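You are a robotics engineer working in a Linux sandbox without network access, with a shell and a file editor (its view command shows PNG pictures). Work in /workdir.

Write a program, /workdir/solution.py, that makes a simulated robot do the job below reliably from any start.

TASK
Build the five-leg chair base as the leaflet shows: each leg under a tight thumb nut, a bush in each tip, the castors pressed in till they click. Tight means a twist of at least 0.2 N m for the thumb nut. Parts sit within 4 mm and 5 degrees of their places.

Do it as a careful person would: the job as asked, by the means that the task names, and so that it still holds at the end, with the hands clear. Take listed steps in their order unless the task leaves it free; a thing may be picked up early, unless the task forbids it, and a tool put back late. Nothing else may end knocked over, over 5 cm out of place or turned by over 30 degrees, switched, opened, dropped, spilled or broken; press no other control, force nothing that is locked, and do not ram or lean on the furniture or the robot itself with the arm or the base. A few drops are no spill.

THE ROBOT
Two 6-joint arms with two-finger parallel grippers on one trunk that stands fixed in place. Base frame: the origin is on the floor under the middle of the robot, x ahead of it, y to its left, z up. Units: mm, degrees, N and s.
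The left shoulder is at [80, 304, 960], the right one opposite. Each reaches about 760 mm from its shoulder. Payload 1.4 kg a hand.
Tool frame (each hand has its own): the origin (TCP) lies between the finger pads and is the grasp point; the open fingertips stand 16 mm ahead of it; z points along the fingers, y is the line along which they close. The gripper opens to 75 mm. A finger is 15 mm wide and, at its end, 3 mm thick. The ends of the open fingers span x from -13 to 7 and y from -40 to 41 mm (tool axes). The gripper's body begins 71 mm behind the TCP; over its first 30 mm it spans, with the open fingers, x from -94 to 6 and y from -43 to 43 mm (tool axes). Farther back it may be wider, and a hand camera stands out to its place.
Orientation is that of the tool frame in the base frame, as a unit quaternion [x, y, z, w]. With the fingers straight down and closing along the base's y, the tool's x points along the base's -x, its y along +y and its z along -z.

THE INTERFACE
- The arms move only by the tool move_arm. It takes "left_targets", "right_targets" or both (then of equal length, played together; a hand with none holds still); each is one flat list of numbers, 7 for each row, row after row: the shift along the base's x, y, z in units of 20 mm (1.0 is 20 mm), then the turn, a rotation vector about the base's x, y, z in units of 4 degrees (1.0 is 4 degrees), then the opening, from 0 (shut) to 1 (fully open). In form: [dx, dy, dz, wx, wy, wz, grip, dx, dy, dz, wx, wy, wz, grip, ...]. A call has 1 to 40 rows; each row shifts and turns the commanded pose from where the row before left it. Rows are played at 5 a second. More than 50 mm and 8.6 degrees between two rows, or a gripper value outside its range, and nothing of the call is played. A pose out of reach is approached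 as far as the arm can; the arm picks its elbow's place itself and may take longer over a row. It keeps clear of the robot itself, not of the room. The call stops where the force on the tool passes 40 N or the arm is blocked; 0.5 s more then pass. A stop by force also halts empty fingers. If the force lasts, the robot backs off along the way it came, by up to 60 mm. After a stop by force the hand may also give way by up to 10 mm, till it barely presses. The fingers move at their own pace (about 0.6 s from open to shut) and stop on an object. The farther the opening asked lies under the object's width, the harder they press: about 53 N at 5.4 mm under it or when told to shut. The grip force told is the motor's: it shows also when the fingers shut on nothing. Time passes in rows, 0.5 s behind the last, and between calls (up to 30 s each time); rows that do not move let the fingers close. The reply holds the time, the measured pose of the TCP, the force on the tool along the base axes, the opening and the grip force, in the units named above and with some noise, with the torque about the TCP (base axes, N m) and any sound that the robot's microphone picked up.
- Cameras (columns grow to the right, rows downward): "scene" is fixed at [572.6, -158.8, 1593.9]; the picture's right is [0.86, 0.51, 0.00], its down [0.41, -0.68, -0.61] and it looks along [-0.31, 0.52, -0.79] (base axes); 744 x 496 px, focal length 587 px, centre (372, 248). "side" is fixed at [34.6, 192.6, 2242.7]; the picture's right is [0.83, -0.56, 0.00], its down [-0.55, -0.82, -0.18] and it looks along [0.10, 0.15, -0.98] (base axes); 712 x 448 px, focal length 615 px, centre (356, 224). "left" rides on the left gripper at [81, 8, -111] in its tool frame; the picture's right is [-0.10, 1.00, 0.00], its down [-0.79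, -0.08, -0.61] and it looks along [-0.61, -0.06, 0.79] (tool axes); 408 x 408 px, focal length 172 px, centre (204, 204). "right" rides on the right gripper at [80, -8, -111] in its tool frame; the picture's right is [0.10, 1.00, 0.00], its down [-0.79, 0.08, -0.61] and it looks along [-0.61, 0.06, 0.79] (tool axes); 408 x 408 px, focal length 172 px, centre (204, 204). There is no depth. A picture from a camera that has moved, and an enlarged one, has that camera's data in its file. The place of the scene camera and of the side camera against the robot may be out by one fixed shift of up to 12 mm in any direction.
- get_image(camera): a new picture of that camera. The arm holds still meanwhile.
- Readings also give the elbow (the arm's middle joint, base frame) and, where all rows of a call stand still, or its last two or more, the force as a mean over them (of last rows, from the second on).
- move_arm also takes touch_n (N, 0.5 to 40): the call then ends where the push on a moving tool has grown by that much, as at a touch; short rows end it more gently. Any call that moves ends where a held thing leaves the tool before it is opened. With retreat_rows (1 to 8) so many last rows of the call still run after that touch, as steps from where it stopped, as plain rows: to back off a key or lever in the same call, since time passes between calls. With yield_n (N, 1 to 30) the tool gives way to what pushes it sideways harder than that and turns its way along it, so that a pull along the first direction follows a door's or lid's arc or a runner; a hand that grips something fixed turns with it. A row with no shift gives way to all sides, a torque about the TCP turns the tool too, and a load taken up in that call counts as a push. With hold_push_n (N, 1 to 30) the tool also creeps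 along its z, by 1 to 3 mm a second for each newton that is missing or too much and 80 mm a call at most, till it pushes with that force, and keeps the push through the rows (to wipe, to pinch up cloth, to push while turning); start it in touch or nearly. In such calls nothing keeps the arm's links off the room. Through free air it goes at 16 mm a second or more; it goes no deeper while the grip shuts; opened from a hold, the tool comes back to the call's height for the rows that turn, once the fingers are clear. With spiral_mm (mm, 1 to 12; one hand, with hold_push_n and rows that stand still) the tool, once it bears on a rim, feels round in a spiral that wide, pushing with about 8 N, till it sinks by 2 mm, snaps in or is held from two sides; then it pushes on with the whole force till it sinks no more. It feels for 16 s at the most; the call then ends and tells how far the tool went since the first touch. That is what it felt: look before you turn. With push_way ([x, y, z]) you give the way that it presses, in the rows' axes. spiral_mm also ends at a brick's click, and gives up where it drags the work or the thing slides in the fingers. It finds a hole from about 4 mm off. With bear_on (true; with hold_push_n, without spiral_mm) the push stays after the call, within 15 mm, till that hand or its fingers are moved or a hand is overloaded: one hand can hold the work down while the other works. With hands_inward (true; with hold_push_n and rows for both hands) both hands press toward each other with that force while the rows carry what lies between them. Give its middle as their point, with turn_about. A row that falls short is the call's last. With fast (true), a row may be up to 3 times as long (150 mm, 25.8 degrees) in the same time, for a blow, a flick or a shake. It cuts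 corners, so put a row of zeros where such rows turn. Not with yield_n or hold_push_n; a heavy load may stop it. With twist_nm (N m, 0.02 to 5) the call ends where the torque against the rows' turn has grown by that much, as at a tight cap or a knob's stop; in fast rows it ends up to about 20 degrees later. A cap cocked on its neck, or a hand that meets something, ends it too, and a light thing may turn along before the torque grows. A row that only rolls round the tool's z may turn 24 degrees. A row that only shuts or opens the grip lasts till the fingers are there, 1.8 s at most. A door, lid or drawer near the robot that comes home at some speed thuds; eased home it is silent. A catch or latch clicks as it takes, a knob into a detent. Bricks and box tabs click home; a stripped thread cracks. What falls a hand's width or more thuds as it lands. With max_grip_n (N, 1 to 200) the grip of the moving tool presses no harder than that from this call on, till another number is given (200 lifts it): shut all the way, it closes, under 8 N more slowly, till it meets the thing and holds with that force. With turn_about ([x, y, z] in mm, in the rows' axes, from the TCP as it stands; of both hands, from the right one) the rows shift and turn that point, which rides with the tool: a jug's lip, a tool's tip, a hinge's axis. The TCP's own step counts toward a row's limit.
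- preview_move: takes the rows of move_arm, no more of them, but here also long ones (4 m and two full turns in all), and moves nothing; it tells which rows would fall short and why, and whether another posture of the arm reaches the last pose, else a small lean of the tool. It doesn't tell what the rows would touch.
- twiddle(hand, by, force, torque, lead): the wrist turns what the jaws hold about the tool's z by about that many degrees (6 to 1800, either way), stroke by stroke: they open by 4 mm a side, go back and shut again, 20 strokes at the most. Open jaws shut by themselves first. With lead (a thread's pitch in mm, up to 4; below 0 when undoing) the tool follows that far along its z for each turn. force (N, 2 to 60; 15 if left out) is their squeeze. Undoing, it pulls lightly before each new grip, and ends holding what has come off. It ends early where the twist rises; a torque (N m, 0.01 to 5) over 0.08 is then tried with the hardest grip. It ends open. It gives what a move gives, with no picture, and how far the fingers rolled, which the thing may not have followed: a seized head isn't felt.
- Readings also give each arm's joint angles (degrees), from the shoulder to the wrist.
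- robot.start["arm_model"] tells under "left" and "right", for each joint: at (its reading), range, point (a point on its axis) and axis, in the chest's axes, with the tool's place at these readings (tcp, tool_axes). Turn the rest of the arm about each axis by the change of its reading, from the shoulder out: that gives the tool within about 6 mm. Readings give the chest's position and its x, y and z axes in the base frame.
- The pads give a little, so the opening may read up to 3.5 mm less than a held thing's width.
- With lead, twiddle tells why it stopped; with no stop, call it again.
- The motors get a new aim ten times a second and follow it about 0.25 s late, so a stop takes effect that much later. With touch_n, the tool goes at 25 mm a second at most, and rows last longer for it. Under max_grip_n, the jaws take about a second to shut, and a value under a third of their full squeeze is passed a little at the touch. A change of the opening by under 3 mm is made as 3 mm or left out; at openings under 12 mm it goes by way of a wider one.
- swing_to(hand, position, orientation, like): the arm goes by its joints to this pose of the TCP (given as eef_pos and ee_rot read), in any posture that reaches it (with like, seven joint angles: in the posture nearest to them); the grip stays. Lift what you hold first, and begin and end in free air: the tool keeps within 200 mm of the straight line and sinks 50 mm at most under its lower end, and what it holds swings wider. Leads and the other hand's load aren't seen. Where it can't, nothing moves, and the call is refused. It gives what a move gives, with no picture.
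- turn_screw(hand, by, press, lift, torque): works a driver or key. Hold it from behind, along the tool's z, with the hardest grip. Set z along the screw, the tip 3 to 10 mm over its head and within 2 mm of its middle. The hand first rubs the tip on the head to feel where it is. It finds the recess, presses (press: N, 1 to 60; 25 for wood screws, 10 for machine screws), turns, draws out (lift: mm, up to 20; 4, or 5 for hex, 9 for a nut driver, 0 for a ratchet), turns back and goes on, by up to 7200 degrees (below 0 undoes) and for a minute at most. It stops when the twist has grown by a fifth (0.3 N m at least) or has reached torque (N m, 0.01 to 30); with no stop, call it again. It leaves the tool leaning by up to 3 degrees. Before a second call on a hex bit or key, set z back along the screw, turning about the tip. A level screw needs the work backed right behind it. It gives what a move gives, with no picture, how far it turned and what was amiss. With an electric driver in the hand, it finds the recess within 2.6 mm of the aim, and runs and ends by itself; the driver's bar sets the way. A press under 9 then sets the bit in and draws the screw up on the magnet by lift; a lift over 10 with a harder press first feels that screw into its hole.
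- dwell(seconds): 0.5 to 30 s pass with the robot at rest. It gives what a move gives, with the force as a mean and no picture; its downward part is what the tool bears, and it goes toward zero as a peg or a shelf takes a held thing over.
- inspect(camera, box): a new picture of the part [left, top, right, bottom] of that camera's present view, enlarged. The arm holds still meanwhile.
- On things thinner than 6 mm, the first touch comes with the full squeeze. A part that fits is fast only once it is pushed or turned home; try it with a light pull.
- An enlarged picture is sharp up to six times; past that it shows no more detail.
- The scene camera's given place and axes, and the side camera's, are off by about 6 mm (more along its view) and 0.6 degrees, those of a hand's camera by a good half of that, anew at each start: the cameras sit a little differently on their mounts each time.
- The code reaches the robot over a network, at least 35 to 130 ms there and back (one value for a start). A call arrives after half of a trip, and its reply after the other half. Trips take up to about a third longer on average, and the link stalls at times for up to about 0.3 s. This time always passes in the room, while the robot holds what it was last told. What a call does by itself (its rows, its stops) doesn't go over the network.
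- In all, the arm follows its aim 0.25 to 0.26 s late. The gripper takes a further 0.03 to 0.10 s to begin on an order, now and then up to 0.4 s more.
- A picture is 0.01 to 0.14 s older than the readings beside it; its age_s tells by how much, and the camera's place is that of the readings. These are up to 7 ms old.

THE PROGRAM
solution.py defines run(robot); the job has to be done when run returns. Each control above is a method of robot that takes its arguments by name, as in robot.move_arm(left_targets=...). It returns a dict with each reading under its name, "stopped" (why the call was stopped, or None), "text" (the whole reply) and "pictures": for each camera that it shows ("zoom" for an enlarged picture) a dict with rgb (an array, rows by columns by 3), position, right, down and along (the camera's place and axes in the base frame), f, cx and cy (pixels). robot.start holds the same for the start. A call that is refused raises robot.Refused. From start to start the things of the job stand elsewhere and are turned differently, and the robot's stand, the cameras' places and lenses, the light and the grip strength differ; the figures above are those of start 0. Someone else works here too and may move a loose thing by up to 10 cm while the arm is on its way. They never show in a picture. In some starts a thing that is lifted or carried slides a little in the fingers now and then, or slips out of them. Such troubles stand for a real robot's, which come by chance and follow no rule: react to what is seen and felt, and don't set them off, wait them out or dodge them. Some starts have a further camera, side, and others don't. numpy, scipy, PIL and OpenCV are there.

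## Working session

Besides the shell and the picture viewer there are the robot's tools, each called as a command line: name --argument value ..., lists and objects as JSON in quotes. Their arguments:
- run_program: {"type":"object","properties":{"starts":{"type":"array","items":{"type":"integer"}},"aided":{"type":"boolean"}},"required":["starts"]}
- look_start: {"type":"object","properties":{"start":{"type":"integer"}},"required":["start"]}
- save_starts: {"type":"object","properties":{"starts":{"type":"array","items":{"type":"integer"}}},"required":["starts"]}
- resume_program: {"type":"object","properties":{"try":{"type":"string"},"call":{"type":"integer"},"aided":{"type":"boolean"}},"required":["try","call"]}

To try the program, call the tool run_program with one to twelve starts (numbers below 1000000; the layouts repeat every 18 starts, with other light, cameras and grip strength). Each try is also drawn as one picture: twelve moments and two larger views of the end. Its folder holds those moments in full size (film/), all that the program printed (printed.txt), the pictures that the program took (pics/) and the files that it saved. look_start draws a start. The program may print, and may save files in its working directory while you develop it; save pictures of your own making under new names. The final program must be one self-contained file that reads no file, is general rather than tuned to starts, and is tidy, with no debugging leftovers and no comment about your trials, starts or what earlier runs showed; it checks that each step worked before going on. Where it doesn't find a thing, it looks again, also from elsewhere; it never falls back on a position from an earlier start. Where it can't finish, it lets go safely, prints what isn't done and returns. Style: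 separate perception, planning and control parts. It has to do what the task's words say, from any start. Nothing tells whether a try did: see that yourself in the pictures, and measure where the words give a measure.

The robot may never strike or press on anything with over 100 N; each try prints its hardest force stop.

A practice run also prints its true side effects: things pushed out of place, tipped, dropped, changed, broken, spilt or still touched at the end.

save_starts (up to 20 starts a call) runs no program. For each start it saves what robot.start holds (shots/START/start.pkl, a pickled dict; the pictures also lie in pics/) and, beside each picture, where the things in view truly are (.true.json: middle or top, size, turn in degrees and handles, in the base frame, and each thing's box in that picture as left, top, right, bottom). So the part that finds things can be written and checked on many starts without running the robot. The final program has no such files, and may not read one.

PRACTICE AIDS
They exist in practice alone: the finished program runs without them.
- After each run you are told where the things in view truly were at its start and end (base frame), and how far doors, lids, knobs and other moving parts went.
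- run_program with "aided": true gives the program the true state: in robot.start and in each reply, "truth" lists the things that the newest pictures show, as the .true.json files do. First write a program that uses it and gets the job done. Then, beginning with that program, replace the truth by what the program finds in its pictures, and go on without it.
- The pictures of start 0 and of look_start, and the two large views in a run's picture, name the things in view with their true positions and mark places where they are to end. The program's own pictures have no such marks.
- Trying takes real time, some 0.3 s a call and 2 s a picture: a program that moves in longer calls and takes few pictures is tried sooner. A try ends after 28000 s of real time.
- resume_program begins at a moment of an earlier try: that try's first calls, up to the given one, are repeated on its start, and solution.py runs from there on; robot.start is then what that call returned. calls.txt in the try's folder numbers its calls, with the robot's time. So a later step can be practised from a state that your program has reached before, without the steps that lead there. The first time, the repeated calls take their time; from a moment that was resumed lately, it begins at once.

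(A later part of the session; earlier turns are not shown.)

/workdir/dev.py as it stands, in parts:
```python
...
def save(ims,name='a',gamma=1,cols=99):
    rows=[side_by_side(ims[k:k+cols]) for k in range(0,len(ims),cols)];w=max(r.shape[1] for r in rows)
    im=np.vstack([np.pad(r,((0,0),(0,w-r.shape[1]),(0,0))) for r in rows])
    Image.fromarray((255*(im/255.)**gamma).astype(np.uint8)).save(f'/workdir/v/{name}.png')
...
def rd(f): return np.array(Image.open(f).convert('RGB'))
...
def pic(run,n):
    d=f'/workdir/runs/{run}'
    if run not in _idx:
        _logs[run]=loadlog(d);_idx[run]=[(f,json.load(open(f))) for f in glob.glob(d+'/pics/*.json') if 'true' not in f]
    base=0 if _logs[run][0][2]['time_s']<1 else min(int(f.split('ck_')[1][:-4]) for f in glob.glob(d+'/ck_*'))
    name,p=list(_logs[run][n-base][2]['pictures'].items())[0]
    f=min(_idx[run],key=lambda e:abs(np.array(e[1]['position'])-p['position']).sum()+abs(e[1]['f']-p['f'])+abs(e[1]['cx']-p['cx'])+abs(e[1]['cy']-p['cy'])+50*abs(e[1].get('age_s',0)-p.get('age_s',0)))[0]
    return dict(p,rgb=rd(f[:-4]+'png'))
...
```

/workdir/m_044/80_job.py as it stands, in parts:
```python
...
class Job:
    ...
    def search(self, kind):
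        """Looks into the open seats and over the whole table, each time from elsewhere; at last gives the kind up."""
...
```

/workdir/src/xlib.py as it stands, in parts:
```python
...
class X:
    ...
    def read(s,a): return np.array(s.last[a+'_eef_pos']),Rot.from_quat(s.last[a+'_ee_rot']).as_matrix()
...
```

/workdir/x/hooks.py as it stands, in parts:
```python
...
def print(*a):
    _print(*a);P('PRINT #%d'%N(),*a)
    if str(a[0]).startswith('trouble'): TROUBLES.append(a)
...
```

```bash
cd /workdir; cat > tr.py <<'E'
import sys,re
run=sys.argv[1];pat=sys.argv[2];n=int(sys.argv[3]) if len(sys.argv)>3 else 99
L=open(f'/workdir/runs/{run}/out.txt').read().split('\n');blocks=[[]]
for l in L:
    if l.startswith('CK'): blocks.append([])
    blocks[-1].append(l)
k=0
for b in blocks:
    ck=b[0].split()[1] if b and b[0].startswith('CK') else '0'
    if (re.fullmatch(r'\d+-\d+',pat) and int(pat.split('-')[0])<=int(ck)<=int(pat.split('-')[1])) or (not re.fullmatch(r'\d+-\d+',pat) and re.search(pat,'\n'.join(b))):
        print('\n'.join(x[:190].rstrip().replace('.0 ',' ').replace('.0]',']') for x in b if x));k+=1
        if k>=n: break
E
python tr.py 044_start57 'leg does not sit' 5
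```

```text
CK 156 t292 cpu74
MOVE Pick leg [348 548 759] t0 149/0.93 c3 l t0 J5-1 J6+41 el85 op43
  recheck #160 True 0.96 [-3.5 -0.5 0 0 0 0.1]
  lower #161 [-1.3 0.2 -0.9]
  grasp w24.5/24.8 [0.6 0 0.2 -0 -0.2 -0]
  held #165 0.98 [-0.5 -0.5 -1.8 -0.1 0.7 -0.4]
  dest 2 [347. 218. 774.] t0 l t0 J5-1 J6+13 el105
  held #169 1.00 [0 0.1 -0.1 -0.1 0 0]
  peck #171 IN aside [0 0] at [0.1 -0.1 30.8] h 25.1 end [1 0.2] Fz2 el103 [3 0.9 -2.1] [0.1 -0.1 -1.2]
  sink #176 h16.4 [1.9 -1 -0.1 -0.2 -2.9] Fz14
  occupant #182 leg 2 0.94 NOT [1 -0.3 18.7 -0.4 -6.1 -2.9]
PRINT #182 trouble: the leg does not sit at its place
  occupant #189 leg 2 0.95 NOT [0.9 -0.1 18.6 -0.4 -5.8 -2.7]
  occupant #193 leg 2 0.94 NOT [0.7 -0.1 18.3 0.1 -6.2 -2.9]
survey #202 1 missing [0, 0, 0, 0] weak []
CK 202 t363 cpu81
MOVE Pick leg [348 219 797] t6 84/0.94 c7 l t6 J5+0 J6+12 el110 op43
  lower #208 [2 -0 0.3] [0.2 0.1 0.5]
  grasp w24.5/24.8 [0.8 0 0.8 -0 0.3 0]
  sink #215 h15.6 [-0.7 -0.5 -0.1 0.3 -2.9] Fz11
  occupant #221 leg 2 0.91 NOT [1.4 0 18.2 -0.5 -6.3 -3]
PRINT #221 trouble: the leg does not sit at its place
  occupant #228 leg 2 0.95 NOT [0.9 0.3 18.7 -0.2 -5.9 -2.8]
  occupant #232 leg 2 0.92 NOT [0.7 0.3 18.2 0.2 -6.2 -2.9]
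survey #241 1 missing [0, 0, 0, 0] weak []
CK 241 t417 cpu87
MOVE Pick leg [348 220 796] t6 82/0.92 c13 l t36 J5+8 J6+13 el145 op43
  lower #245 [1.1 -0.1 -0.3]
  grasp w24.5/24.8 [1.5 -0 -0.9 0 0.1 -0]
  sink #252 h15.4 [1.1 -0.6 0.1 0.1 -2.3] Fz17
  occupant #257 leg 2 0.99 NOT [0.3 0.1 19.1 -0 -5.9 -2.4]
PRINT #257 trouble: the leg does not sit at its place
  occupant #264 leg 2 0.95 NOT [0.9 0.1 18.7 -0.2 -5.8 -2.2]
  occupant #268 leg 2 0.93 NOT [0.7 0.2 18.6 0.3 -6.3 -2.3]
survey #277 1 missing [0, 0, 0, 0] weak []
CK 277 t469 cpu93
MOVE Pick leg [348 219 797] t6 83/0.93 c12 l t6 J5+0 J6+13 el117 op43
  lower #282 [0.5 -0.1 -0]
  grasp w24.5/24.8 [1 -0 0.5 0 0 -0]
  sink #289 h15.8 [0.5 -0.9 0.2 0.1 -2.6] Fz12
  occupant #295 leg 2 0.92 NOT [1.2 -0.5 18.3 -0.2 -5 -2.8]
PRINT #295 trouble: the leg does not sit at its place
  occupant #302 leg 2 0.94 NOT [0.9 -0.4 18.7 -0.2 -5.8 -2.6]
  occupant #306 leg 2 0.92 NOT [0.6 -0.3 18.5 0.3 -6.3 -2.7]
survey #315 1 missing [0, 0, 0, 0] weak []
CK 315 t520 cpu99
MOVE Pick leg [348 219 797] t6 83/0.92 c19 l t36 J5+9 J6+15 el149 op43
  lower #320 [0.6 -0.9 0.4]
  grasp w24.5/24.8 [1 0 0.1 0 0.1 0]
  sink #329 h11.3 [-1.8 -2 0.3 0.3 -2.4] Fz19
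  occupant #335 leg 2 0.85 NOT [-0.7 -0.6 19.9 0.4 -4.7 -2.5]
PRINT #335 trouble: the leg does not sit at its place
  occupant #342 leg 2 0.89 NOT [0.8 -0.5 18.4 0.2 -4.8 -1.6]
  occupant #346 leg 2 0.93 NOT [0.7 -0.3 19 0.3 -6.3 -2]
survey #355 1 missing [0, 0, 0, 0] weak []
```

```bash
cd /workdir && ls runs/044_start57/o01[5-9]* ; python tr.py 044_start57 100-155; python tr.py 044_start57 355-420; python - <<'E'
from dev import *
ims=[rd(f'/workdir/runs/044_start57/{n}') for n in ('o0169_held.jpg','o0182_occ.jpg')]
print([i.shape for i in ims]);save(ims,cols=1)
E
```

```text
runs/044_start57/o0156_obs.jpg
runs/044_start57/o0156_occ.jpg
runs/044_start57/o0160_obs.jpg
runs/044_start57/o0165_held.jpg
runs/044_start57/o0169_held.jpg
runs/044_start57/o0182_obs.jpg
runs/044_start57/o0182_occ.jpg
runs/044_start57/o0189_obs.jpg
runs/044_start57/o0189_occ.jpg
runs/044_start57/o0193_obs.jpg
runs/044_start57/o0193_occ.jpg
runs/044_start57/o0198_obs.jpg
CK 110 t196 cpu71
  lower #114 [1.1 -0.7 0.7]
hub [-42 18 0] [-40.9 14.8 -0 0 0 0.9] 3,-0/500,803 13,-7/499,803 13,-10/495,803 15,-9/491,803 14,-10/488,803 17,-8/486,803 14,-11/477,803 13,-9/467,803 16,-10/458,803 2,-2/460,8
CK 129 t249 cpu72
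MOVE Pick leg [540 549 759] t0 131/0.88 c3 l t10 J5+8 J6-114 el45 op43
  recheck #132 True 0.95 [-0.5 -0.6 0 0 0 -0]
  lower #134 [-1.6 -0.1 -1.8] [1.6 0.6 1.4]
  grasp w24.5/24.8 [-1.2 0 1.9 0 -0 0]
  held #139 0.96 [0.8 -0.4 1.2 -0.4 1.3 0.5]
  dest 3 [432. 105. 774.] t0 l t9 J5+7 J6-74 el88
  held #144 0.91 [-0.1 0.1 -0.3 -0.2 -0.4 -0.1]
  peck #146 IN aside [0 0] at [-0.8 -0.4 30.2] h 24.1 end [-1.3 0] Fz1 el84 [-0.4 -0.3 -3.1] [-0.8 -0.4 -1.8]
  sink #150 h-0.7 [-0.8 -0.8 -0.2 0.1 -0.8] Fz5
  occupant #156 leg 3 0.85 home [0 -0.5 1 0.4 -0.4 -0.5]
CK 355 t579 cpu105
MOVE Pick leg [348 219 797] t6 84/0.93 c21 l t6 J5+1 J6+15 el125 op43
  lower #360 [0.3 -0.1 0.3]
  grasp w24.8/24.8 [1 0 0.9 -0 0.2 0]
  sink #364 h-0.7 [-1.8 0.5 0.6 0.7 0.1] Fz3
  occupant #370 leg 2 0.84 home [-0.7 -0.4 0.4 -0.1 0 -0.6]
CK 370 t597 cpu107
MOVE Pick leg [412 549 759] t0 159/0.97 c3 l t0 J5-1 J6+46 el67 op43
  recheck #373 True 0.94 [-3.5 -0.5 0 0 0 0.1]
  lower #374 [0.4 0.5 0.1]
  grasp w24.5/24.8 [1.1 0 1.1 0 0.1 0]
  held #378 0.99 [-2.3 -0 -1.5 -0 0.8 0.3]
  dest 1 [428. 331. 774.] t0 l t1 J5-2 J6-64 el99
  held #382 1.00 [-0 -0 0.2 0.1 -0.2 -0]
  peck #384 IN aside [0 0] at [0.6 -1 31.6] h 25.5 end [-0.2 -1.6] Fz1 el97 [-0 -1.9 -3.6] [0.6 -1 -0.4]
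  sink #388 h1.5 [-0.4 -0.7 -0.3 -0 0.2] Fz4
  occupant #394 leg 1 0.93 home [-0.6 -0.1 0.1 -0.5 0.3 0.4]
CK 394 t636 cpu109
MOVE Pick leg [476 549 759] t0 144/0.97 c12 l t10 J5+7 J6+54 el55 op43
  recheck #397 True 0.95 [-2.9 -0.4 0 0 0 0]
  lower #398 [0.7 0.2 0.5]
  grasp w24.5/24.8 [0.1 0 -1.1 -0 -0.1 0]
  held #402 0.99 [-2.8 0 -2.2 -0 0.6 0.2]
  dest None [332. 446. 748.] t0 l t11 J5+9 J6+68 el123
  held #405 0.99 [0 0 -0.3 -0.1 0.1 0]
  lower #406 [-1.3 0.8 0.4]
  recheck #411 True 0.95 [-0.1 -0.6 -1.2 -0.9 1.6 0.1]
CK 411 t663 cpu110
MOVE Pick leg [331 446 758] t2 144/0.95 c0 l t2 J5-1 J6-103 el124 op43
  recheck #414 True 0.91 [0.7 -1.7 0 -0 0 0.1]
  lower #415 [0.6 0.8 -0.2]
  grasp w24.5/24.8 [-1.1 0 -0.5 0 0.2 0]
  held #420 0.95 [1.5 -0.2 -0.4 -0.6 1.1 0.3]
  dest 0 [561. 292. 774.] t0 l t1 J5-1 J6+39 el60
  held #425 0.94 [0.1 0.2 -1.1 -0.4 -0.5 -0.1]
  held #429 0.95 [0.1 0.2 -0.6 -0.1 -0.2 -0.1]
  held #433 0.90 [0.2 0.1 -0.5 -0 -0 0]
  peck #435 IN aside [0 0] at [-0.2 0.1 30.3] h 24 end [-0.1 -0.6] Fz2 el53 [-4.3 1.3 -6.5] [-2.1 0.2 -5.9] [1.6 -0.2 -1.3] [-0.2 0.1 -1.7]
  sink #441 h3.6 [0.4 2.3 0.4 -0.4 -1.2] Fz5
  occupant #447 leg 0 0.92 home [0.2 0.3 0.7 -0.2 0.3 -1.3]
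[(408, 816, 3), (408, 1224, 3)]
```

View /workdir/v/a.png

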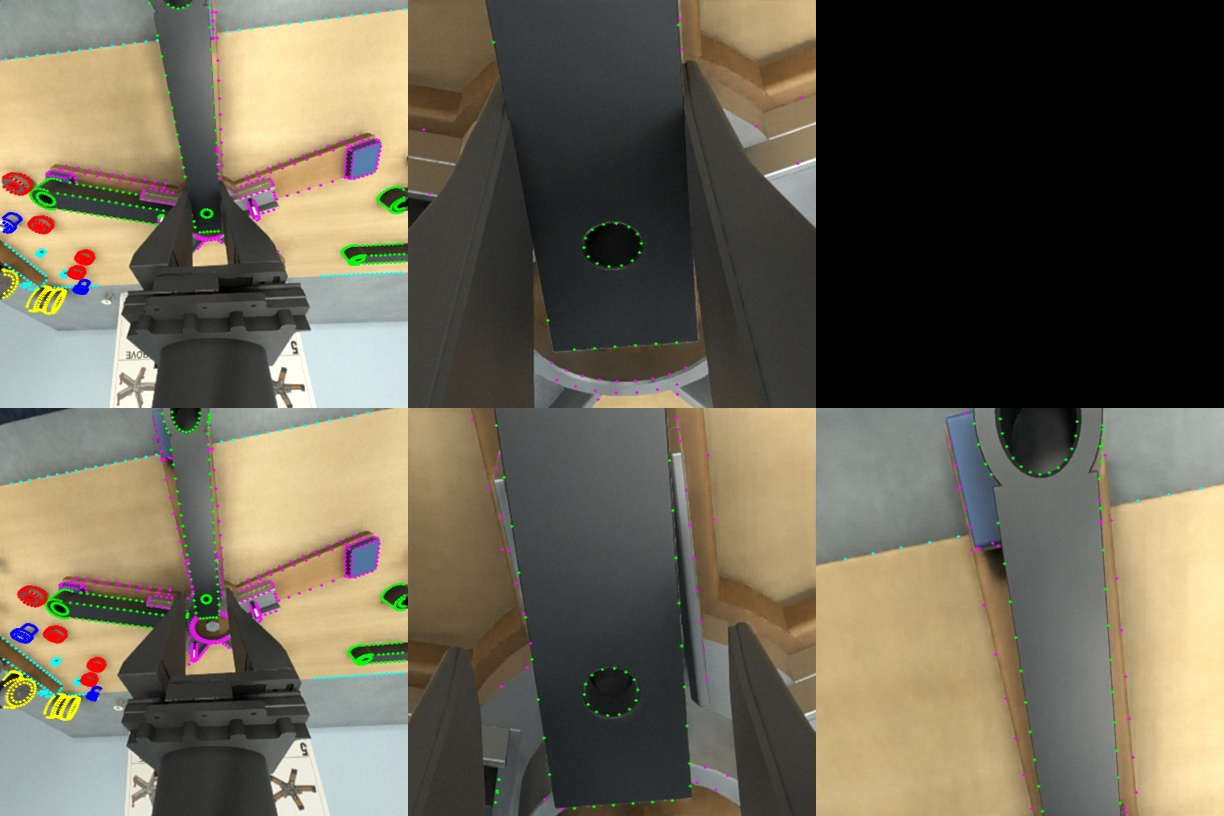

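```bash
cd /workdir && cat jl.py; python jl.py 044_start57 165 177; python jl.py 044_start57 208 216; python jl.py 044_start57 360 365
```

```text
import pickle,sys,numpy as np,glob
np.set_printoptions(precision=1,suppress=True,linewidth=250)
d=glob.glob('runs/'+sys.argv[1]+'*')[0];log=pickle.load(open(d+'/log.pkl','rb'));base=int(sys.argv[4]) if len(sys.argv)>4 else 0
s=sys.argv[5] if len(sys.argv)>5 else 'left'
for n in range(int(sys.argv[2]),int(sys.argv[3])+1):
    name,k,r=log[n-base]
    if 'time_s' not in r or name in('get_image','inspect'): print(n,name);continue
    t=np.reshape(k.get(s+'_targets',np.zeros(7)),(-1,7))
    print(n,len(t),'d',(t[:,:6].sum(0)*[20,20,20,4,4,4]),'p',np.array(r[s+'_eef_pos']),'q',np.array(r[s+'_joint angles']),'F',np.round(r[s+'_contact_force']).astype(int),(r['stopped'] or '')[15:50])
165 inspect
166 21 d [  30.6 -385.6   46.    -1.4   -0.3  -90.3] p [384.1 212.5 862.8] q [12.6 26.3  0.  99.1 53.  88.3 13.3] F [ 8 -4 -2] 
167 12 d [  0.6   0.4 -37.5   1.6   1.1   0.7] p [386.3 213.2 839.8] q [ 12.5  28.5   0.  101.2  48.4  88.7  13.3] F [0 0 2] 
168 get_image
169 inspect
170 13 d [-1.2 -1.7 -9.7 -0.   0.  -0.1] p [384.2 210.8 829.8] q [ 13.   29.6   0.  102.3  46.8  88.7  13.8] F [-1  1  2] 
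171 5 d [-0.1 -0.2 -5.7  0.4 -0.1  0.1] p [384.9 211.  824. ] q [ 13.   30.1   0.  102.9  45.4  89.   13.8] F [0 0 2] 
172 3 d [ 4.1  1.7 -9.7 -1.7  0.4 -0.6] p [386.4 212.3 816.5] q [ 12.7  31.3   0.  102.9  44.3  88.7  13.3] F [-2 -1  4] 
173 3 d [ -5.2   0.9 -10.    0.8   0.6   0.2] p [386.3 211.6 815.9] q [ 12.9  31.4   0.  103.   44.2  88.8  13.3] F [ 3 -1 10] 
174 13 d [-1.7 -0.8 -2.2 -0.6  0.4 -1.2] p [386.5 212.5 815.7] q [ 12.7  31.4   0.  103.   44.1  88.6  12.2] F [ 2  0 11] 
175 13 d [-0.8  0.4 -2.1  0.6  0.3  4.2] p [386.2 210.9 815.4] q [ 12.8  31.4   0.  103.   44.2  89.   15.1] F [ 2  0 12] 
176 13 d [-1.7  0.9 -2.  -0.6  0.3 -3.6] p [386.2 212.  815.4] q [ 12.9  31.4   0.  103.   44.1  88.3  10.8] F [ 2 -1 14] 
177 2 d [14.4 -2.3 25.5 -0.4 -3.4  0.1] p [386.2 212.1 817.1] q [ 12.9  31.2   0.  102.9  44.3  88.3  10.8] F [-2  1 -1] 
208 13 d [-1.1 -0.  -0.2  0.  -0.  -0.1] p [383.1 210.8 817.2] q [ 13.7  26.    0.  110.5  36.3  89.8  12. ] F [0 1 3] 
209 3 d [ 6.6 -0.9 10.9 -1.2 -1.4 -0.3] p [383.6 212.2 817.8] q [ 13.5  25.9   0.  110.5  36.4  89.8  12. ] F [ 1  0 -1] 
210 3 d [ 6.2  2.9 11.2  0.1 -1.4  3.7] p [384.3 212.4 818.8] q [ 13.3  25.7   0.  110.5  36.6  90.   14.3] F [ 3 -1 -5] 
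211 4 d [ -9.8  -0.1 -22.2  -0.3  10.4  -1.2] p [385.4 213.1 818.1] q [ 12.6  31.1   0.  102.8  44.9  88.7  13.5] F [-8  1  5] 
212 3 d [ 2.9 -0.7 -6.5  0.5 -1.3  0.2] p [385.9 212.4 817.9] q [ 12.7  31.3   0.  102.7  44.8  88.8  13.5] F [-4  0  8] 
213 13 d [-1.2  0.9 -2.1  0.1  0.2 -1.2] p [385.9 212.6 817.8] q [ 12.7  31.3   0.  102.7  44.8  88.7  12.8] F [-4  2  9] 
214 13 d [-1.1 -1.3 -1.8 -0.1  0.4  4.2] p [385.6 211.5 817.6] q [ 12.8  31.3   0.  102.7  44.9  89.   15.4] F [-5  1 10] 
215 14 d [-1.6  0.6 -2.  -0.5  0.3 -3.6] p [385.6 212.3 817.6] q [ 12.8  31.6   0.  102.3  45.2  88.4  11.1] F [-7  2 11] 
216 2 d [ 7.  -0.7 23.8 -0.1 -2.2  0.2] p [385.7 212.5 819. ] q [ 12.8  31.4   0.  102.2  45.5  88.4  11.1] F [-6  1 -1] 
360 14 d [ -5.1   0.6 -54.2   1.8   2.    0.6] p [332.3 212.1 806.4] q [ 15.9  18.6   0.  124.5  30.   90.6  15.2] F [2 1 3] 
361 3 d [ 5.6 -1.5  8.7 -0.9 -1.1 -0.2] p [332.9 212.  807.1] q [ 15.8  18.5   0.  124.5  30.   90.4  15.1] F [3 0 0] 
362 3 d [ 1.8 -2.4  1.6  0.4  0.2  2.1] p [332.6 210.1 806.9] q [ 16.   18.6   0.  124.4  30.1  90.5  16.7] F [-2  2 -1] 
363 4 d [-10.1   2.7  -5.5  -0.9   9.7  -0.6] p [331.4 211.6 804.3] q [ 15.   24.1   0.  117.9  37.6  89.   16.3] F [-6  1  0] 
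364 3 d [  2.3  -2.3 -14.1  -0.2  -1.2   0.2] p [332.9 211.  796.3] q [ 15.   25.7   0.  117.9  36.3  88.9  16.3] F [ 0 -1  3] 
365 2 d [ 6.6  0.9  7.8  0.7 -1.7  0.1] p [333.1 211.2 796.8] q [ 15.   25.6   0.  117.9  36.3  89.   16.3] F [2 0 0] 
```

```bash
cd /workdir && sed -n 5,32p m/20_models.py; sed -n '/^def hub_shape/,/^def /p;/^def leg_shape/,/^def /p' m/20_models.py; grep -h -B1 -A1 "sink" runs/044_*/out.txt | grep -B1 "occupant.* leg " | grep sink | awk '{print $3,$(NF-1)}' | tr '\n' ';'
```

```text
BOARD_HALF = np.array([205.0, 450.0])
BOARD_THICKNESS = 9.0
RACK_HEIGHT = 25.0
RACK_HOLES = [(-165.0 + 76 * k, -380.0, RACK_HEIGHT) for k in range(5)]
PEGS = [(-165.0 + 76 * k, -310.0, 0.0) for k in range(5)]
STUD_RADIUS = 58.0          # from the middle of the hub
STUD_TOP = 60.0
PAD_RADIUS = 185.0
CHANNEL_FLOOR = 26.0
LEG_HEIGHT = 22.0
LEG_HOLE, LEG_SOCKET = -60.7, 69.3
SOCKET_RADIUS = STUD_RADIUS - LEG_HOLE + LEG_SOCKET
NUT_COLLAR, NUT_HEIGHT = 6.0, 16.0
BUSH_BODY, BUSH_HEIGHT = 16.0, 22.0
CASTOR_STEM = 21.2
CASTOR_AXLE = np.array([16.8, 0.0, 30.7])
WHEEL_RADIUS, WHEEL_FACE = 24.9, 24.4


class Shape:
    """Solids of a part, and the edges by which it shows in a picture.

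    A solid is a pose, half sizes and a flag: a box, or a cylinder along z.
    An outline is the pair of lines at which the side of a cylinder turns away.
    """

    def __init__(self):
def hub_shape():
    """The hub on its star-shaped jig; the origin lies under its middle."""
    shape = Shape()
    for k in range(5):
        shape.frame = turn_z(72 * k)
        shape.block((30, 200), (-22, 22), (4, 15))
        shape.box((172.4, 197.7), (-18.7, 18.7), (15, 25.5), (5, 6, 2))
        shape.block((30, 87.5), (-16.6, 16.6), (15, CHANNEL_FLOOR))
        for z in (15, CHANNEL_FLOOR):
            shape.line([87.5, -16.6, z], [87.5, 16.6, z], 5)
        for side in (-1, 1):
            shape.block((34, 87.5), sorted((13.1 * side, 16.6 * side)), (CHANNEL_FLOOR, 38))
            for z in (4.3, 15):
                shape.line([50, 21.9 * side, z], [200, 21.9 * side, z], 10)
            shape.line([45, 16.6 * side, 15], [87.5, 16.6 * side, 15], 5)
            shape.line([34, 16.6 * side, 38], [87.5, 16.6 * side, 38], 7)
            shape.line([87.5, 16.6 * side, 15], [87.5, 16.6 * side, 38], 3)
        shape.rod(STUD_RADIUS, (CHANNEL_FLOOR, STUD_TOP - 1), 3.9)
        shape.outline(STUD_RADIUS, (CHANNEL_FLOOR, STUD_TOP - 2), 3.9, 7)
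        shape.circle(STUD_RADIUS, STUD_TOP, 2.95, 6)
        shape.circle(0, CHANNEL_FLOOR - 0.3, 46, 3, (22, 50))
    shape.frame = np.eye(4)
    shape.rod(0, (0, 15), 56)
    shape.rod(0, (15, CHANNEL_FLOOR), 46)
    shape.rod(0, (CHANNEL_FLOOR, 47.4), 29.5)
    shape.circles(0, [(47.4, 29.5, 36), (47.4, 25.2, 36)])
    return shape


def leg_shape():
def leg_shape():
    """A leg along x with the socket at +x; the origin is under its middle."""
    shape = Shape()
    shape.block((-83.5, LEG_SOCKET), (-12.4, 12.4), (0, LEG_HEIGHT))
    shape.rod(LEG_SOCKET, (0, LEG_HEIGHT), 14.4)
    shape.outline(LEG_SOCKET, (0, LEG_HEIGHT), 14.4, 4)
    for z in (0.2, LEG_HEIGHT - 0.2):
        for y in (-12.4, 12.4):
            shape.line([-83.5, y, z], [61, y, z], 18)
        shape.line([-83.5, -12.4, z], [-83.5, 12.4, z], 6)
        shape.circle(LEG_SOCKET, z, 14.4, 18, (-120, 120))
    for y in (-12.4, 12.4):
        shape.line([-83.5, y, 0], [-83.5, y, LEG_HEIGHT], 4)
    shape.circles(LEG_HOLE, [(0.6, 4.55, 14), (LEG_HEIGHT - 0.6, 4.55, 14)])
    shape.circle(LEG_SOCKET, LEG_HEIGHT - 0.9, 8.58, 24)
    return shape


def nut_shape():
h-0.7 -0.8];h16.4 -2.9];h15.6 -2.9];h15.4 -2.3];h15.8 -2.6];h11.3 -2.4];h-0.7 0.1];h1.5 0.2];h3.6 -1.2];h3.6 1.4];h-0.9 0.2];h0.9 -0.1];h-0.5 1.2];h0.9 1.0];h11.8 -2.9];h3.3 0.1];h2.8 -1.1];h3.0 -0.4];h2.8 -0.1];h0.7 -1.5];h2.4 -0.1];h0.2 1.1];h1.4 0.1];h1.9 -0.1];h0.5 0.2];h2.8 -0.1];h2.7 0.1];h1.6 -0.2];h2.5 0.3];h2.1 -1.1];h2.1 -1.3];h0.2 0.3];h-0.7 -0.1];h1.8 -0.1];h-2.4 -0.1];h0.5 -1.5];
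```

```bash
cd /workdir && python tr.py 044_start59 'leg does not sit|leg slipped'; python tr.py 044_start61 'leg does not sit|leg slipped'; python tr.py 044_start60 'leg does not sit|leg slipped'; python tr.py 044_start68 'leg is not where'
```

```text
CK 264 t466 cpu78
MOVE Pick leg [616 504 757] t0 156/0.93 c9 l t20 J5-7 J6-112 el38 op43
  recheck #267 True 0.96 [-0.1 0.1 0 0 0 -0]
  lower #270 [-1.6 0.3 -2.5] [-1.5 -0.9 -2.4] [0.4 0.5 0.8]
  grasp w24.9/24.8 [-2.4 0 5.4 0 -0.3 0]
  held #275 0.83 [3.3 -0.5 0.1 0.9 1.2 0.3]
  dest 4 [555. 315. 772.] t0 l t1 J5+3 J6+37 el47
  held #280 0.94 [1.1 0.2 -0.4 0.3 1.8 -0.3]
  peck #282 -- aside [0 0] at [-2.4 0 34] h 32.7 end [-1.8 0.2] Fz7 el45 [-1.7 0.1 -2.7] [-2.4 0 2]
  peck #284 -- aside [0 0] at [-0.4 -0.1 33] h 32.4 end [-0.5 0.3] Fz8 el44 [-0.4 -0.1 1]
  held #288 0.99 [1.6 -0 2.7 -0.1 4.3 0]
  held #292 0.98 [-0.1 -0.2 0.1 0.3 -0 0]
  peck #294 IN aside [1 0.5] at [0.7 -0.3 32.3] h 25.2 end [0.7 -0.1] Fz1 el53 [0.5 0.3 -4.1] [-2.2 -0.8 -2.6] [-0.3 -0.8 0.3]
  sink #300 h11.8 [1 0 0.1 -0.1 -2.9] Fz8
  occupant #306 leg 4 0.95 NOT [-0.3 -0.9 15.4 -2.4 4.3 -3.1]
PRINT #306 trouble: the leg does not sit at its place
  occupant #313 leg 4 0.94 NOT [-0.3 -0.8 14.9 -2.4 4.2 -3]
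  occupant #317 leg 4 0.94 NOT [0 -1.7 14.3 -1.5 3.7 -2.3]
survey #326 1 missing [0, 0, 0, 0] weak ['castor [ 570 -176  801] t1 101/0.67', 'castor [ 646 -176  801] t0 102/0.68', 'nut [ 686 -118  757] t0 45/0.66']
CK 177 t336 cpu72
MOVE Pick leg [519 590 749] t0 132/0.92 c5 l t20 J5+17 J6-116 el48 op43
  recheck #180 True 0.96 [-0.7 -0.8 0 0 0 0.1]
  lower #181 [-0 0.7 1.3]
  grasp w24.5/24.8 [-1.5 0 0.6 0 -0.1 0]
  held #186 0.98 [2 -0.2 -0.2 -0.1 1.1 0.2]
  dest 0 [419. 370. 764.] t0 l t19 J5-20 J6+90 el106
  held #191 0.98 [0.2 0.1 -0.2 -0 0.4 -0]
  peck #193 IN aside [0 0] at [-1.1 -0.1 29.5] h 23.4 end [-0.2 0.1] Fz2 el104 [-3.2 1.9 -3.7] [-1.1 -0.1 -2.5]
  sink #196 h1.9 [-1 0.5 0.6 0.3 -0.1] Fz7
  occupant #202 leg 0 0.96 NOT [0.3 -0.6 5.6 -2.1 -0.8 0]
PRINT #202 trouble: the leg does not sit at its place
  occupant #209 leg 0 0.99 home [0.2 0.1 -0.3 0.1 0.1 -0]
survey #218 1 missing [0, 0, 0, 0] weak ['bush [385 -64 757] t0 76/0.68', 'bush [434 -80 757] t0 64/0.66']
CK 285 t502 cpu83
MOVE Pick leg [334 140 750] t0 143/1.00 c2 l t10 J5-11 J6-95 el119 op43
  recheck #288 True 0.99 [0.3 -0.2 0 0 0 -0.1]
  lower #289 [0.4 1.4 -0.2]
  grasp w24.5/24.8 [-2 0 0.6 0 -0.2 0]
  held #294 1.00 [0.6 -0 -0.9 -0.2 -0 0.2]
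  dest 3 [555. 188. 764.] t0 l t10 J5-5 J6-22 el67
  !! move_arm #295 stopped in row 6 (left hand): the held thing left the tool; the commanded pose is now the measured one []
PRINT #296 trouble: the leg slipped out of the fingers
  occupant #304 leg 3 0.21 NOT [-0.6 -0.1 -0.5 0.1 0.1 -29.9]
  occupant #308 leg 3 0.24 home [-0.6 1.7 0.1 -0.3 -0.2 0.4]
survey #317 1 missing [0, 0, 0, 0] weak ['bush [385 -64 757] t0 76/0.68', 'bush [434 -80 757] t0 64/0.66']
CK 214 t388 cpu82
MOVE Pick leg [549 592 752] t0 131/0.92 c16 l t40 J5+33 J6+54 el47 op43
  recheck #217 True 0.94 [0.1 -0.3 0 0 0 -0.2]
  lower #218 [0.4 1 1.5]
  grasp w24.6/24.8 [2.8 -0 0.6 -0 0.2 -0]
  held #223 0.88 [-0.9 0.1 -1.8 -0 0 0.1]
  dest None [364. 154. 741.] t0 l t40 J5+38 J6+93 el119
  !! move_arm #224 stopped in row 5 (left hand): the held thing left the tool; the commanded pose is now the measured one []
PRINT #225 trouble: the leg slipped out of the fingers
survey #238 1 missing [0, 0, 0, 0] weak ['nut [760 -39 743] t0 59/0.66', 'bush [336 -62 760] t0 77/0.68']
CK 261 t459 cpu81
MOVE Pick leg [600 556 756] t0 133/0.92 c20 l t50 J5+48 J6+60 el36 op43
  recheck #264 False 0.92 [-3.4 -14.5 0 0 0 1.8]
PRINT #264 trouble: the leg is not where it was
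survey #276 1 missing [0, 0, 0, 0] weak ['bush [379 -98 764] t0 64/0.65']
```

```bash
cd /workdir && python - <<'E'
from dev import *
ims=[pic('044_start57',n)['rgb'] for n in (188,192,156-1)]+[pic('044_start59',n)['rgb'] for n in (312,316)]+[pic('044_start57',369)['rgb']]
print([i.shape for i in ims]);save([cv2.resize(i,(520,520),interpolation=cv2.INTER_CUBIC) for i in ims],cols=3,gamma=.7)
E
```

```text
[(408, 408, 3), (408, 408, 3), (408, 408, 3), (408, 408, 3), (408, 408, 3), (408, 408, 3)]
```

View /workdir/v/a.png

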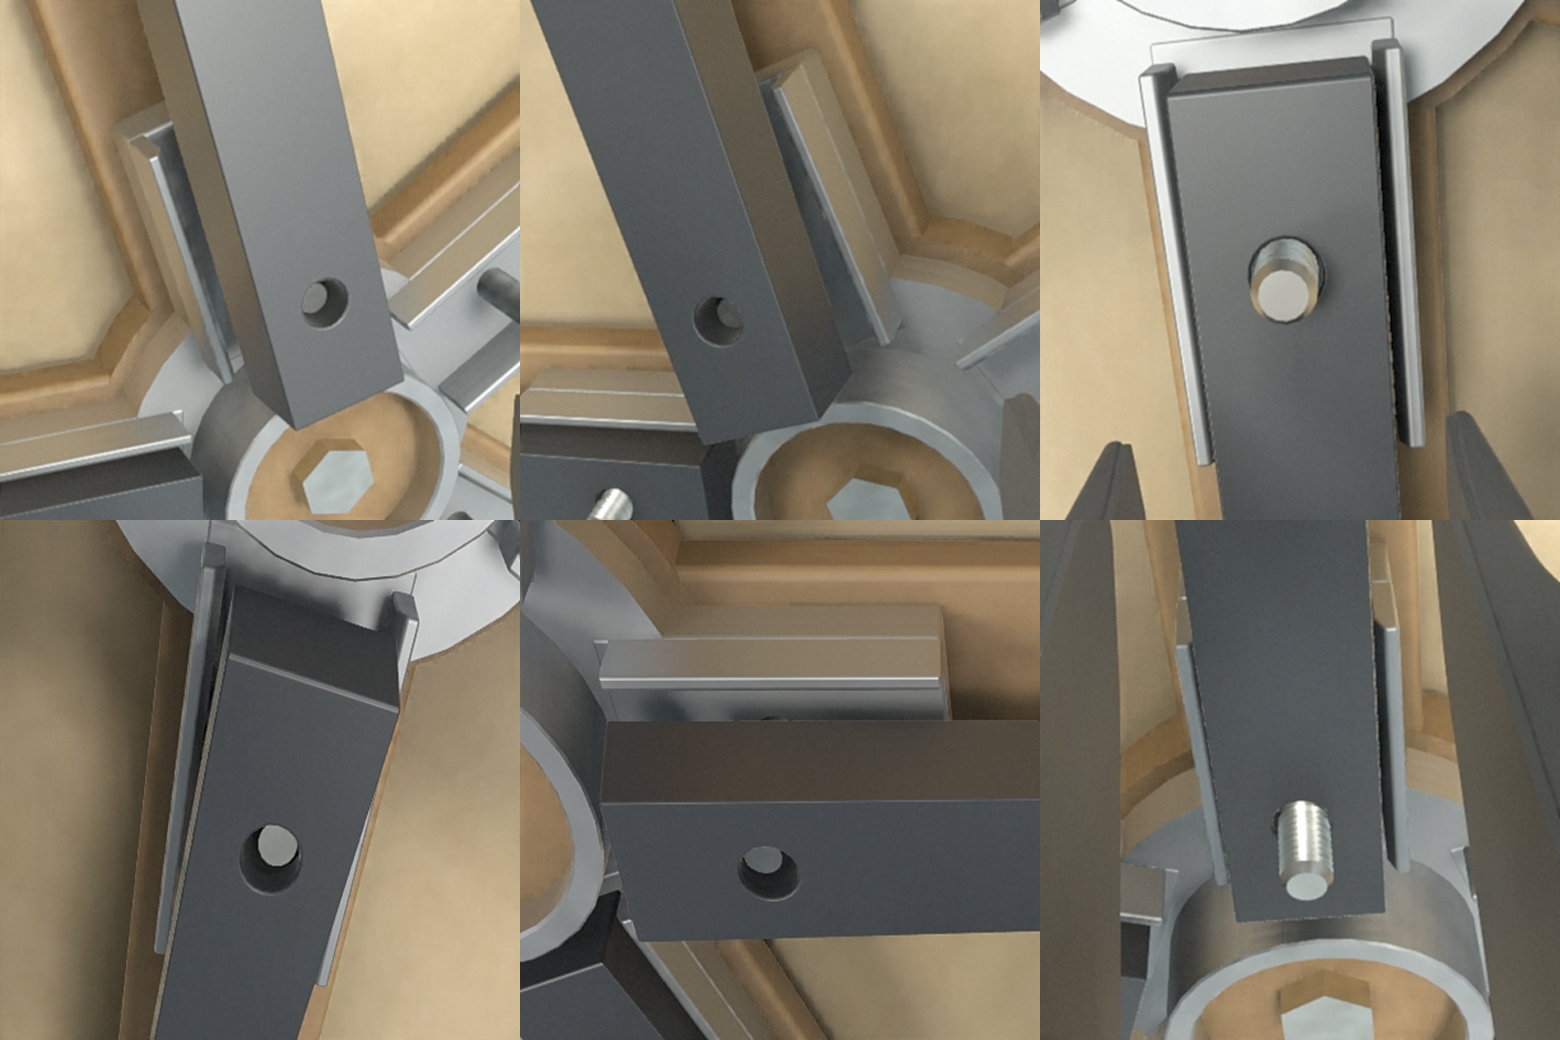

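```bash
cd /workdir && python tr.py 044_start57 'nut slipped|bush does not'; python tr.py 044_start59 'nut slipped'; python tr.py 044_start61 'nut slipped'
```

```text
CK 739 t1495 cpu129
MOVE Pick nut [357  23 760] t0 80/0.75 c0 l t0 J5-2 J6-100 el100 op44
  recheck #743 True 0.83 [1.4 2.4 0 0 0 0]
  lower #744 [-0.8 -0.7 -1.5]
  grasp w26.0/26.2 [0.6 0 -0.8 0 0.1 0]
  held #748 0.91 [-2.4 -0.2 0.3 0.1 1.4 0.3]
  dest 2 [409. 218. 796.] t0 l t1 J5+0 J6+84 el109
  !! move_arm #749 stopped in row 15 (left hand): the held thing left the tool; the commanded pose is now the measured one []
PRINT #750 trouble: the nut slipped out of the fingers
  occupant #757 nut 2 0.22 NOT [0.6 -0.9 11.9 0.2 0.1 0]
  occupant #760 nut 2 0.11 home [0.1 0.1 -0.1 -0 0 -0]
survey #769 1 missing [0, 0, 0, 0] weak []
CK 788 t1584 cpu137
MOVE Pick nut [323 -48 758] t0 81/0.90 c0 l t0 J5-2 J6-76 el84 op44
  recheck #792 True 0.93 [-1.1 -0.2 0 0 0 0]
  lower #793 [0.8 -0.8 0.1]
  grasp w25.5/26.2 [-0.5 0 0.4 0 0.3 0]
  !! move_arm #795 stopped in row 9 (left hand): the held thing left the tool; the commanded pose is now the measured one []
PRINT #796 trouble: the nut slipped out of the fingers
survey #809 1 missing [0, 0, 0, 0] weak []
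CK 997 t2158 cpu153
MOVE Pick bush [ 331 -106  767] t0 86/0.76 c0 l t0 J5-2 J6-88 el63 op42
  recheck #1000 True 0.85 [-0.5 0.2 0 0 0 0]
  lower #1001 [0.5 0 -0.4]
  grasp w22.8/24.1 [-0.9 0 0.2 0 0.1 0]
  held #1005 0.79 [-1.7 -0.1 -0.7 -0.1 -0.1 0]
  dest 1 [405. 397. 780.] t0 l t0 J5-1 J6+102 el114
  held #1010 0.71 [0.4 -0 -0.1 0.1 0.8 -0]
  peck #1012 -- aside [0 0] at [-0.4 0.8 14.3] h 14 end [-0.3 0.9] Fz8 el112 [0.9 0.3 0.4] [-0.4 0.8 0.3]
  peck #1014 -- aside [0.5 -0.5] at [0.3 0.5 14.4] h 14 end [0.4 0.5] Fz8 el112 [-0.2 1 0.4]
  held #1017 0.80 [0 -0 -0.1 0.1 0 -0]
  peck #1019 -- aside [0.5 -1] at [0.3 -1.2 14.7] h 14.4 end [0.4 -1] Fz8 el112 [0.1 -0.6 0.1] [-0.2 -0.2 0.7]
  peck #1021 -- aside [0.5 -1] at [0.4 -0.9 14.8] h 14.4 end [0.6 -0.9] Fz8 el111 [-0.1 0.1 0.8]
  held #1024 0.78 [0.1 0 -0 0 0.2 -0]
  peck #1026 -- aside [-1 2] at [-0.6 1.6 15] h 14.5 end [-0.5 1.7] Fz8 el111 [0.2 0.3 -0.4] [0.4 -0.4 1]
  peck #1028 -- aside [1.5 -2] at [1.3 -2.4 15] h 14.7 end [1.5 -2.3] Fz9 el111 [-0.2 -0.4 1]
  held #1031 0.78 [0.1 0 -0.1 -0 0.1 -0]
  peck #1033 -- aside [-2 0.5] at [-3.3 -0.3 15.2] h 14.9 end [-3.2 -0.2] Fz10 el112 [0.5 0 0.6] [-1.3 -0.8 1.2]
  peck #1035 IN aside [-1.5 2.5] at [-1 3.1 14] h 8.5 end [-1.1 4.3] Fz4 el112 [0.5 0.6 -0]
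  sink #1037 h4.4 [-2.1 5.7 0.4 0.2 0.1] Fz9
  occupant #1042 bush 1 0.91 NOT [-0 1.6 2.7 -2.1 -0.5 -0]
PRINT #1042 trouble: the bush does not sit at its place
  occupant #1048 bush 1 0.76 home [0.4 -0 0.8 0 0.6 -0]
survey #1057 1 missing [0, 0, 0, 0] weak []
CK 1159 t2464 cpu170
MOVE Pick bush [729 -87 758] t0 86/0.85 c28 r t50 J5+2 J6+2 el34 op42
  recheck #1162 True 0.89 [-0.7 0.1 0 0 0 0]
  lower #1166 [-2.5 -1.7 -8.8] [0.7 -2.4 -5.5] [-0 -1.1 -8.3] [1.6 0.8 -0.3]
  grasp w22.5/24.1 [19.6 0 3.4 0 1.5 0]
  held #1170 0.32 [-36.6 -0.8 19.8 -1.3 -64.4 0.1]
PRINT #1170 trouble: the bush does not show in the fingers
  held #1175 0.24 [-35.9 1 15.5 0.7 -69 0.5]
  dest None [358. -22. 748.] t0 r t51 J5-3 J6-2 el143
  held #1178 0.67 [-1.6 -1.7 -25.7 4.3 16 -5.1]
  dest None [348. -81. 758.] t53 r t15 J5-2 J6-1 el109
  lower #1180 [-1.9 0.9 11.2]
PRINT #1180 trouble: the hand met something on its way down
  held #1185 0.63 [-12 1.8 12.4 -3.7 -11.7 5.6]
  dest None [322.  98. 748.] t0 r t56 J5-5 J6-3 el129
  held #1188 0.72 [-0.4 -0.2 -0.1 0 0.1 -0]
  lower #1192 [1.6 0.8 2.6] [0.4 1.3 2.6] [1 1.9 2.2] [1.3 1 1.9]
  recheck #1197 True 0.89 [7.5 6.2 0 0 0 0]
survey #1206 1 missing [0, 0, 0, 0] weak []
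CK 415 t806 cpu88
MOVE Pick nut [399 -46 757] t0 87/0.84 c0 l t0 J5+1 J6-83 el57 op44
  recheck #418 True 0.86 [-0.5 0.7 0 0 0 0]
  lower #419 [0 0.4 -0.2]
  grasp w25.3/26.2 [-1.3 0 0.4 0 0.3 0]
  !! move_arm #421 stopped in row 8 (left hand): the held thing left the tool; the commanded pose is now the measured one []
PRINT #422 trouble: the nut slipped out of the fingers
survey #435 1 missing [0, 0, 0, 0] weak ['castor [ 570 -176  801] t1 101/0.67', 'castor [ 646 -176  801] t0 102/0.68', 'nut [ 686 -118  757] t0 45/0.66']
CK 436 t853 cpu95
MOVE Pick nut [391 -20 749] t0 86/0.85 c0 l t0 J5-1 J6+70 el69 op44
  recheck #439 True 0.93 [-0.2 0.2 0 0 0 0]
  lower #441 [1.5 1 1.2] [0.5 0.2 -0.6]
  grasp w25.7/26.2 [1.1 0 0.3 0 0.3 0]
  held #445 0.89 [1.3 -0 -1 -0.1 0.6 0.2]
  dest 4 [505. 292. 786.] t0 l t1 J5+0 J6+94 el77
  !! move_arm #446 stopped in row 7 (left hand): the held thing left the tool; the commanded pose is now the measured one []
PRINT #447 trouble: the nut slipped out of the fingers
  occupant #454 nut 4 0.36 home [0.3 -0.1 -0.4 -0 0.1 -0]
  occupant #457 nut 4 0.16 NOT [0.1 -0.1 12.9 0.1 0 0]
survey #466 1 missing [0, 0, 0, 0] weak []
```

```bash
cd /workdir && python jl.py 044_start57 1160 1169 0 right; python tr.py 044_start57 1085-1158 | cut -c1-170; python - <<'E'
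from dev import *
ims=[rd(f'/workdir/runs/044_start57/{n}') for n in ('o1162_obs.jpg','o1170_held.jpg','o1017_held.jpg','o1042_occ.jpg')]
print([i.shape for i in ims]);save(ims,cols=2)
E
```

```text
1160 25 d [ -6.7   6.1 -26.   68.6  39.6 -48.6] p [716.3 -94.5 793.9] q [17.9 78.2  0.  33.5 17.2 92.7  2.2] F [-12  -4   2] 
1161 get_image
1162 inspect
1163 13 d [ -7.6   0.1 -41.4  -0.8   2.5  -0.6] p [713.2 -95.6 758.7] q [17.9 83.   0.  30.7 16.8 92.8  2.9] F [-7 -3  3] 
1164 16 d [ 1.5  1.   1.6 -0.1 -0.   0. ] p [716.3 -96.4 762. ] q [17.8 84.3  0.  27.5 18.5 93.   2.9] F [ 1 -1  2] 
1165 15 d [-0.3  1.3  1.6 -0.  -0.   0. ] p [715.6 -95.  759.2] q [17.9 84.6  0.  27.5 18.3 93.1  2.9] F [5 1 1] 
1166 15 d [ 0.1  0.6  1.7 -0.1 -0.   0. ] p [717.2 -93.1 767.1] q [18.1 84.1  0.  27.1 18.6 93.5  3. ] F [3 1 3] 
1167 3 d [ 7.  -1.8 19.   0.1 -1.3 -0.8] p [724.3 -92.2 784.6] q [18.1 84.4  0.  23.6 20.1 93.9  3.1] F [-11  -3   4] 
1168 9 d [ 9.4 -0.2 76.1  0.9 -3.3 -0.4] p [724.3 -94.9 815.5] q [18.  83.9  0.  17.3 27.3 94.5  3.2] F [ 0 -1 -4] 
1169 get_image
CK 1101 t2340 cpu162
MOVE Pick bush [678 -84 767] t0 86/0.75 c18 r t50 J5+16 J6+15 el61 op42
  recheck #1105 True 0.80 [-0 0.4 0 0 0 0]
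  lower #1107 [2.3 -2.4 -1.4] [0.3 -0.5 -0.2]
  grasp w22.0/24.1 [1.5 0 -0.4 0 0.2 0]
  held #1111 0.91 [-1.3 0.1 -0.6 -0 0.1 0]
  dest None [358. -22. 748.] t0 r t50 J5-3 J6-2 el144
  held #1114 0.92 [0 -0.1 -0.1 0.1 -1 -0.1]
  lower #1119 [5.3 2.3 2] [3.4 0.8 2.1] [4.2 2.2 1.9] [2.4 1.5 1.8] [1.7 0.7 2.2]
  recheck #1124 True 0.90 [2.5 -0.9 -0.7 -0.5 1.8 3.8]
CK 1124 t2388 cpu164
MOVE Pick bush [363 -22 768] t1 86/0.90 c3 l t19 J5+1 J6+5 el99 op42
  recheck #1128 True 0.87 [0.3 1.9 0 0 0 0]
  lower #1129 [-0.2 0.4 -0.7]
  grasp w22.8/24.1 [0.1 0 0.1 0 -0 0]
  held #1133 0.85 [-2 -0.3 1.1 0.4 -0.1 -0.1]
  dest 0 [619. 330. 780.] t0 l t20 J5+0 J6+3 el48
  held #1137 0.90 [0.4 -0 -0.5 0.3 0.2 -0.1]
  held #1140 0.84 [-0.1 -0 0.1 0.1 -0 -0]
  peck #1142 IN aside [0 0] at [-2.4 -2.2 16.5] h 7.1 end [-1.5 -0.2] Fz3 el46 [-1.7 -0.1 -4.7] [1.9 1 1.2] [-2.4 -2.2 2.5]
  sink #1143 h6.8 [-1.6 0.4 0.3 -0 0.1] Fz3
  occupant #1148 bush 0 0.83 home [-0.6 0 0.7 0 -0.2 -0]
CK 1148 t2433 cpu166
MOVE Drag bush [762 -66 758] t0 86/0.75 c15 r t65 J5+2 J6-89 el32 op0
  recheck #1152 True 0.80 [-1.8 -2.1 -1.3 -0.1 0.4 0]
  recheck #1159 True 0.85 [10.7 8.5 1.8 0.3 -0.8 -0.8]
  drag plan [-41.7 -27.5] went [-32.8 -21.1 0.5 0.2 -0.4 -0.8] [0.3 -2.1 -3.6] [0.6 -0.2 0.6]
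[(408, 816, 3), (408, 816, 3), (408, 816, 3), (408, 816, 3)]
```

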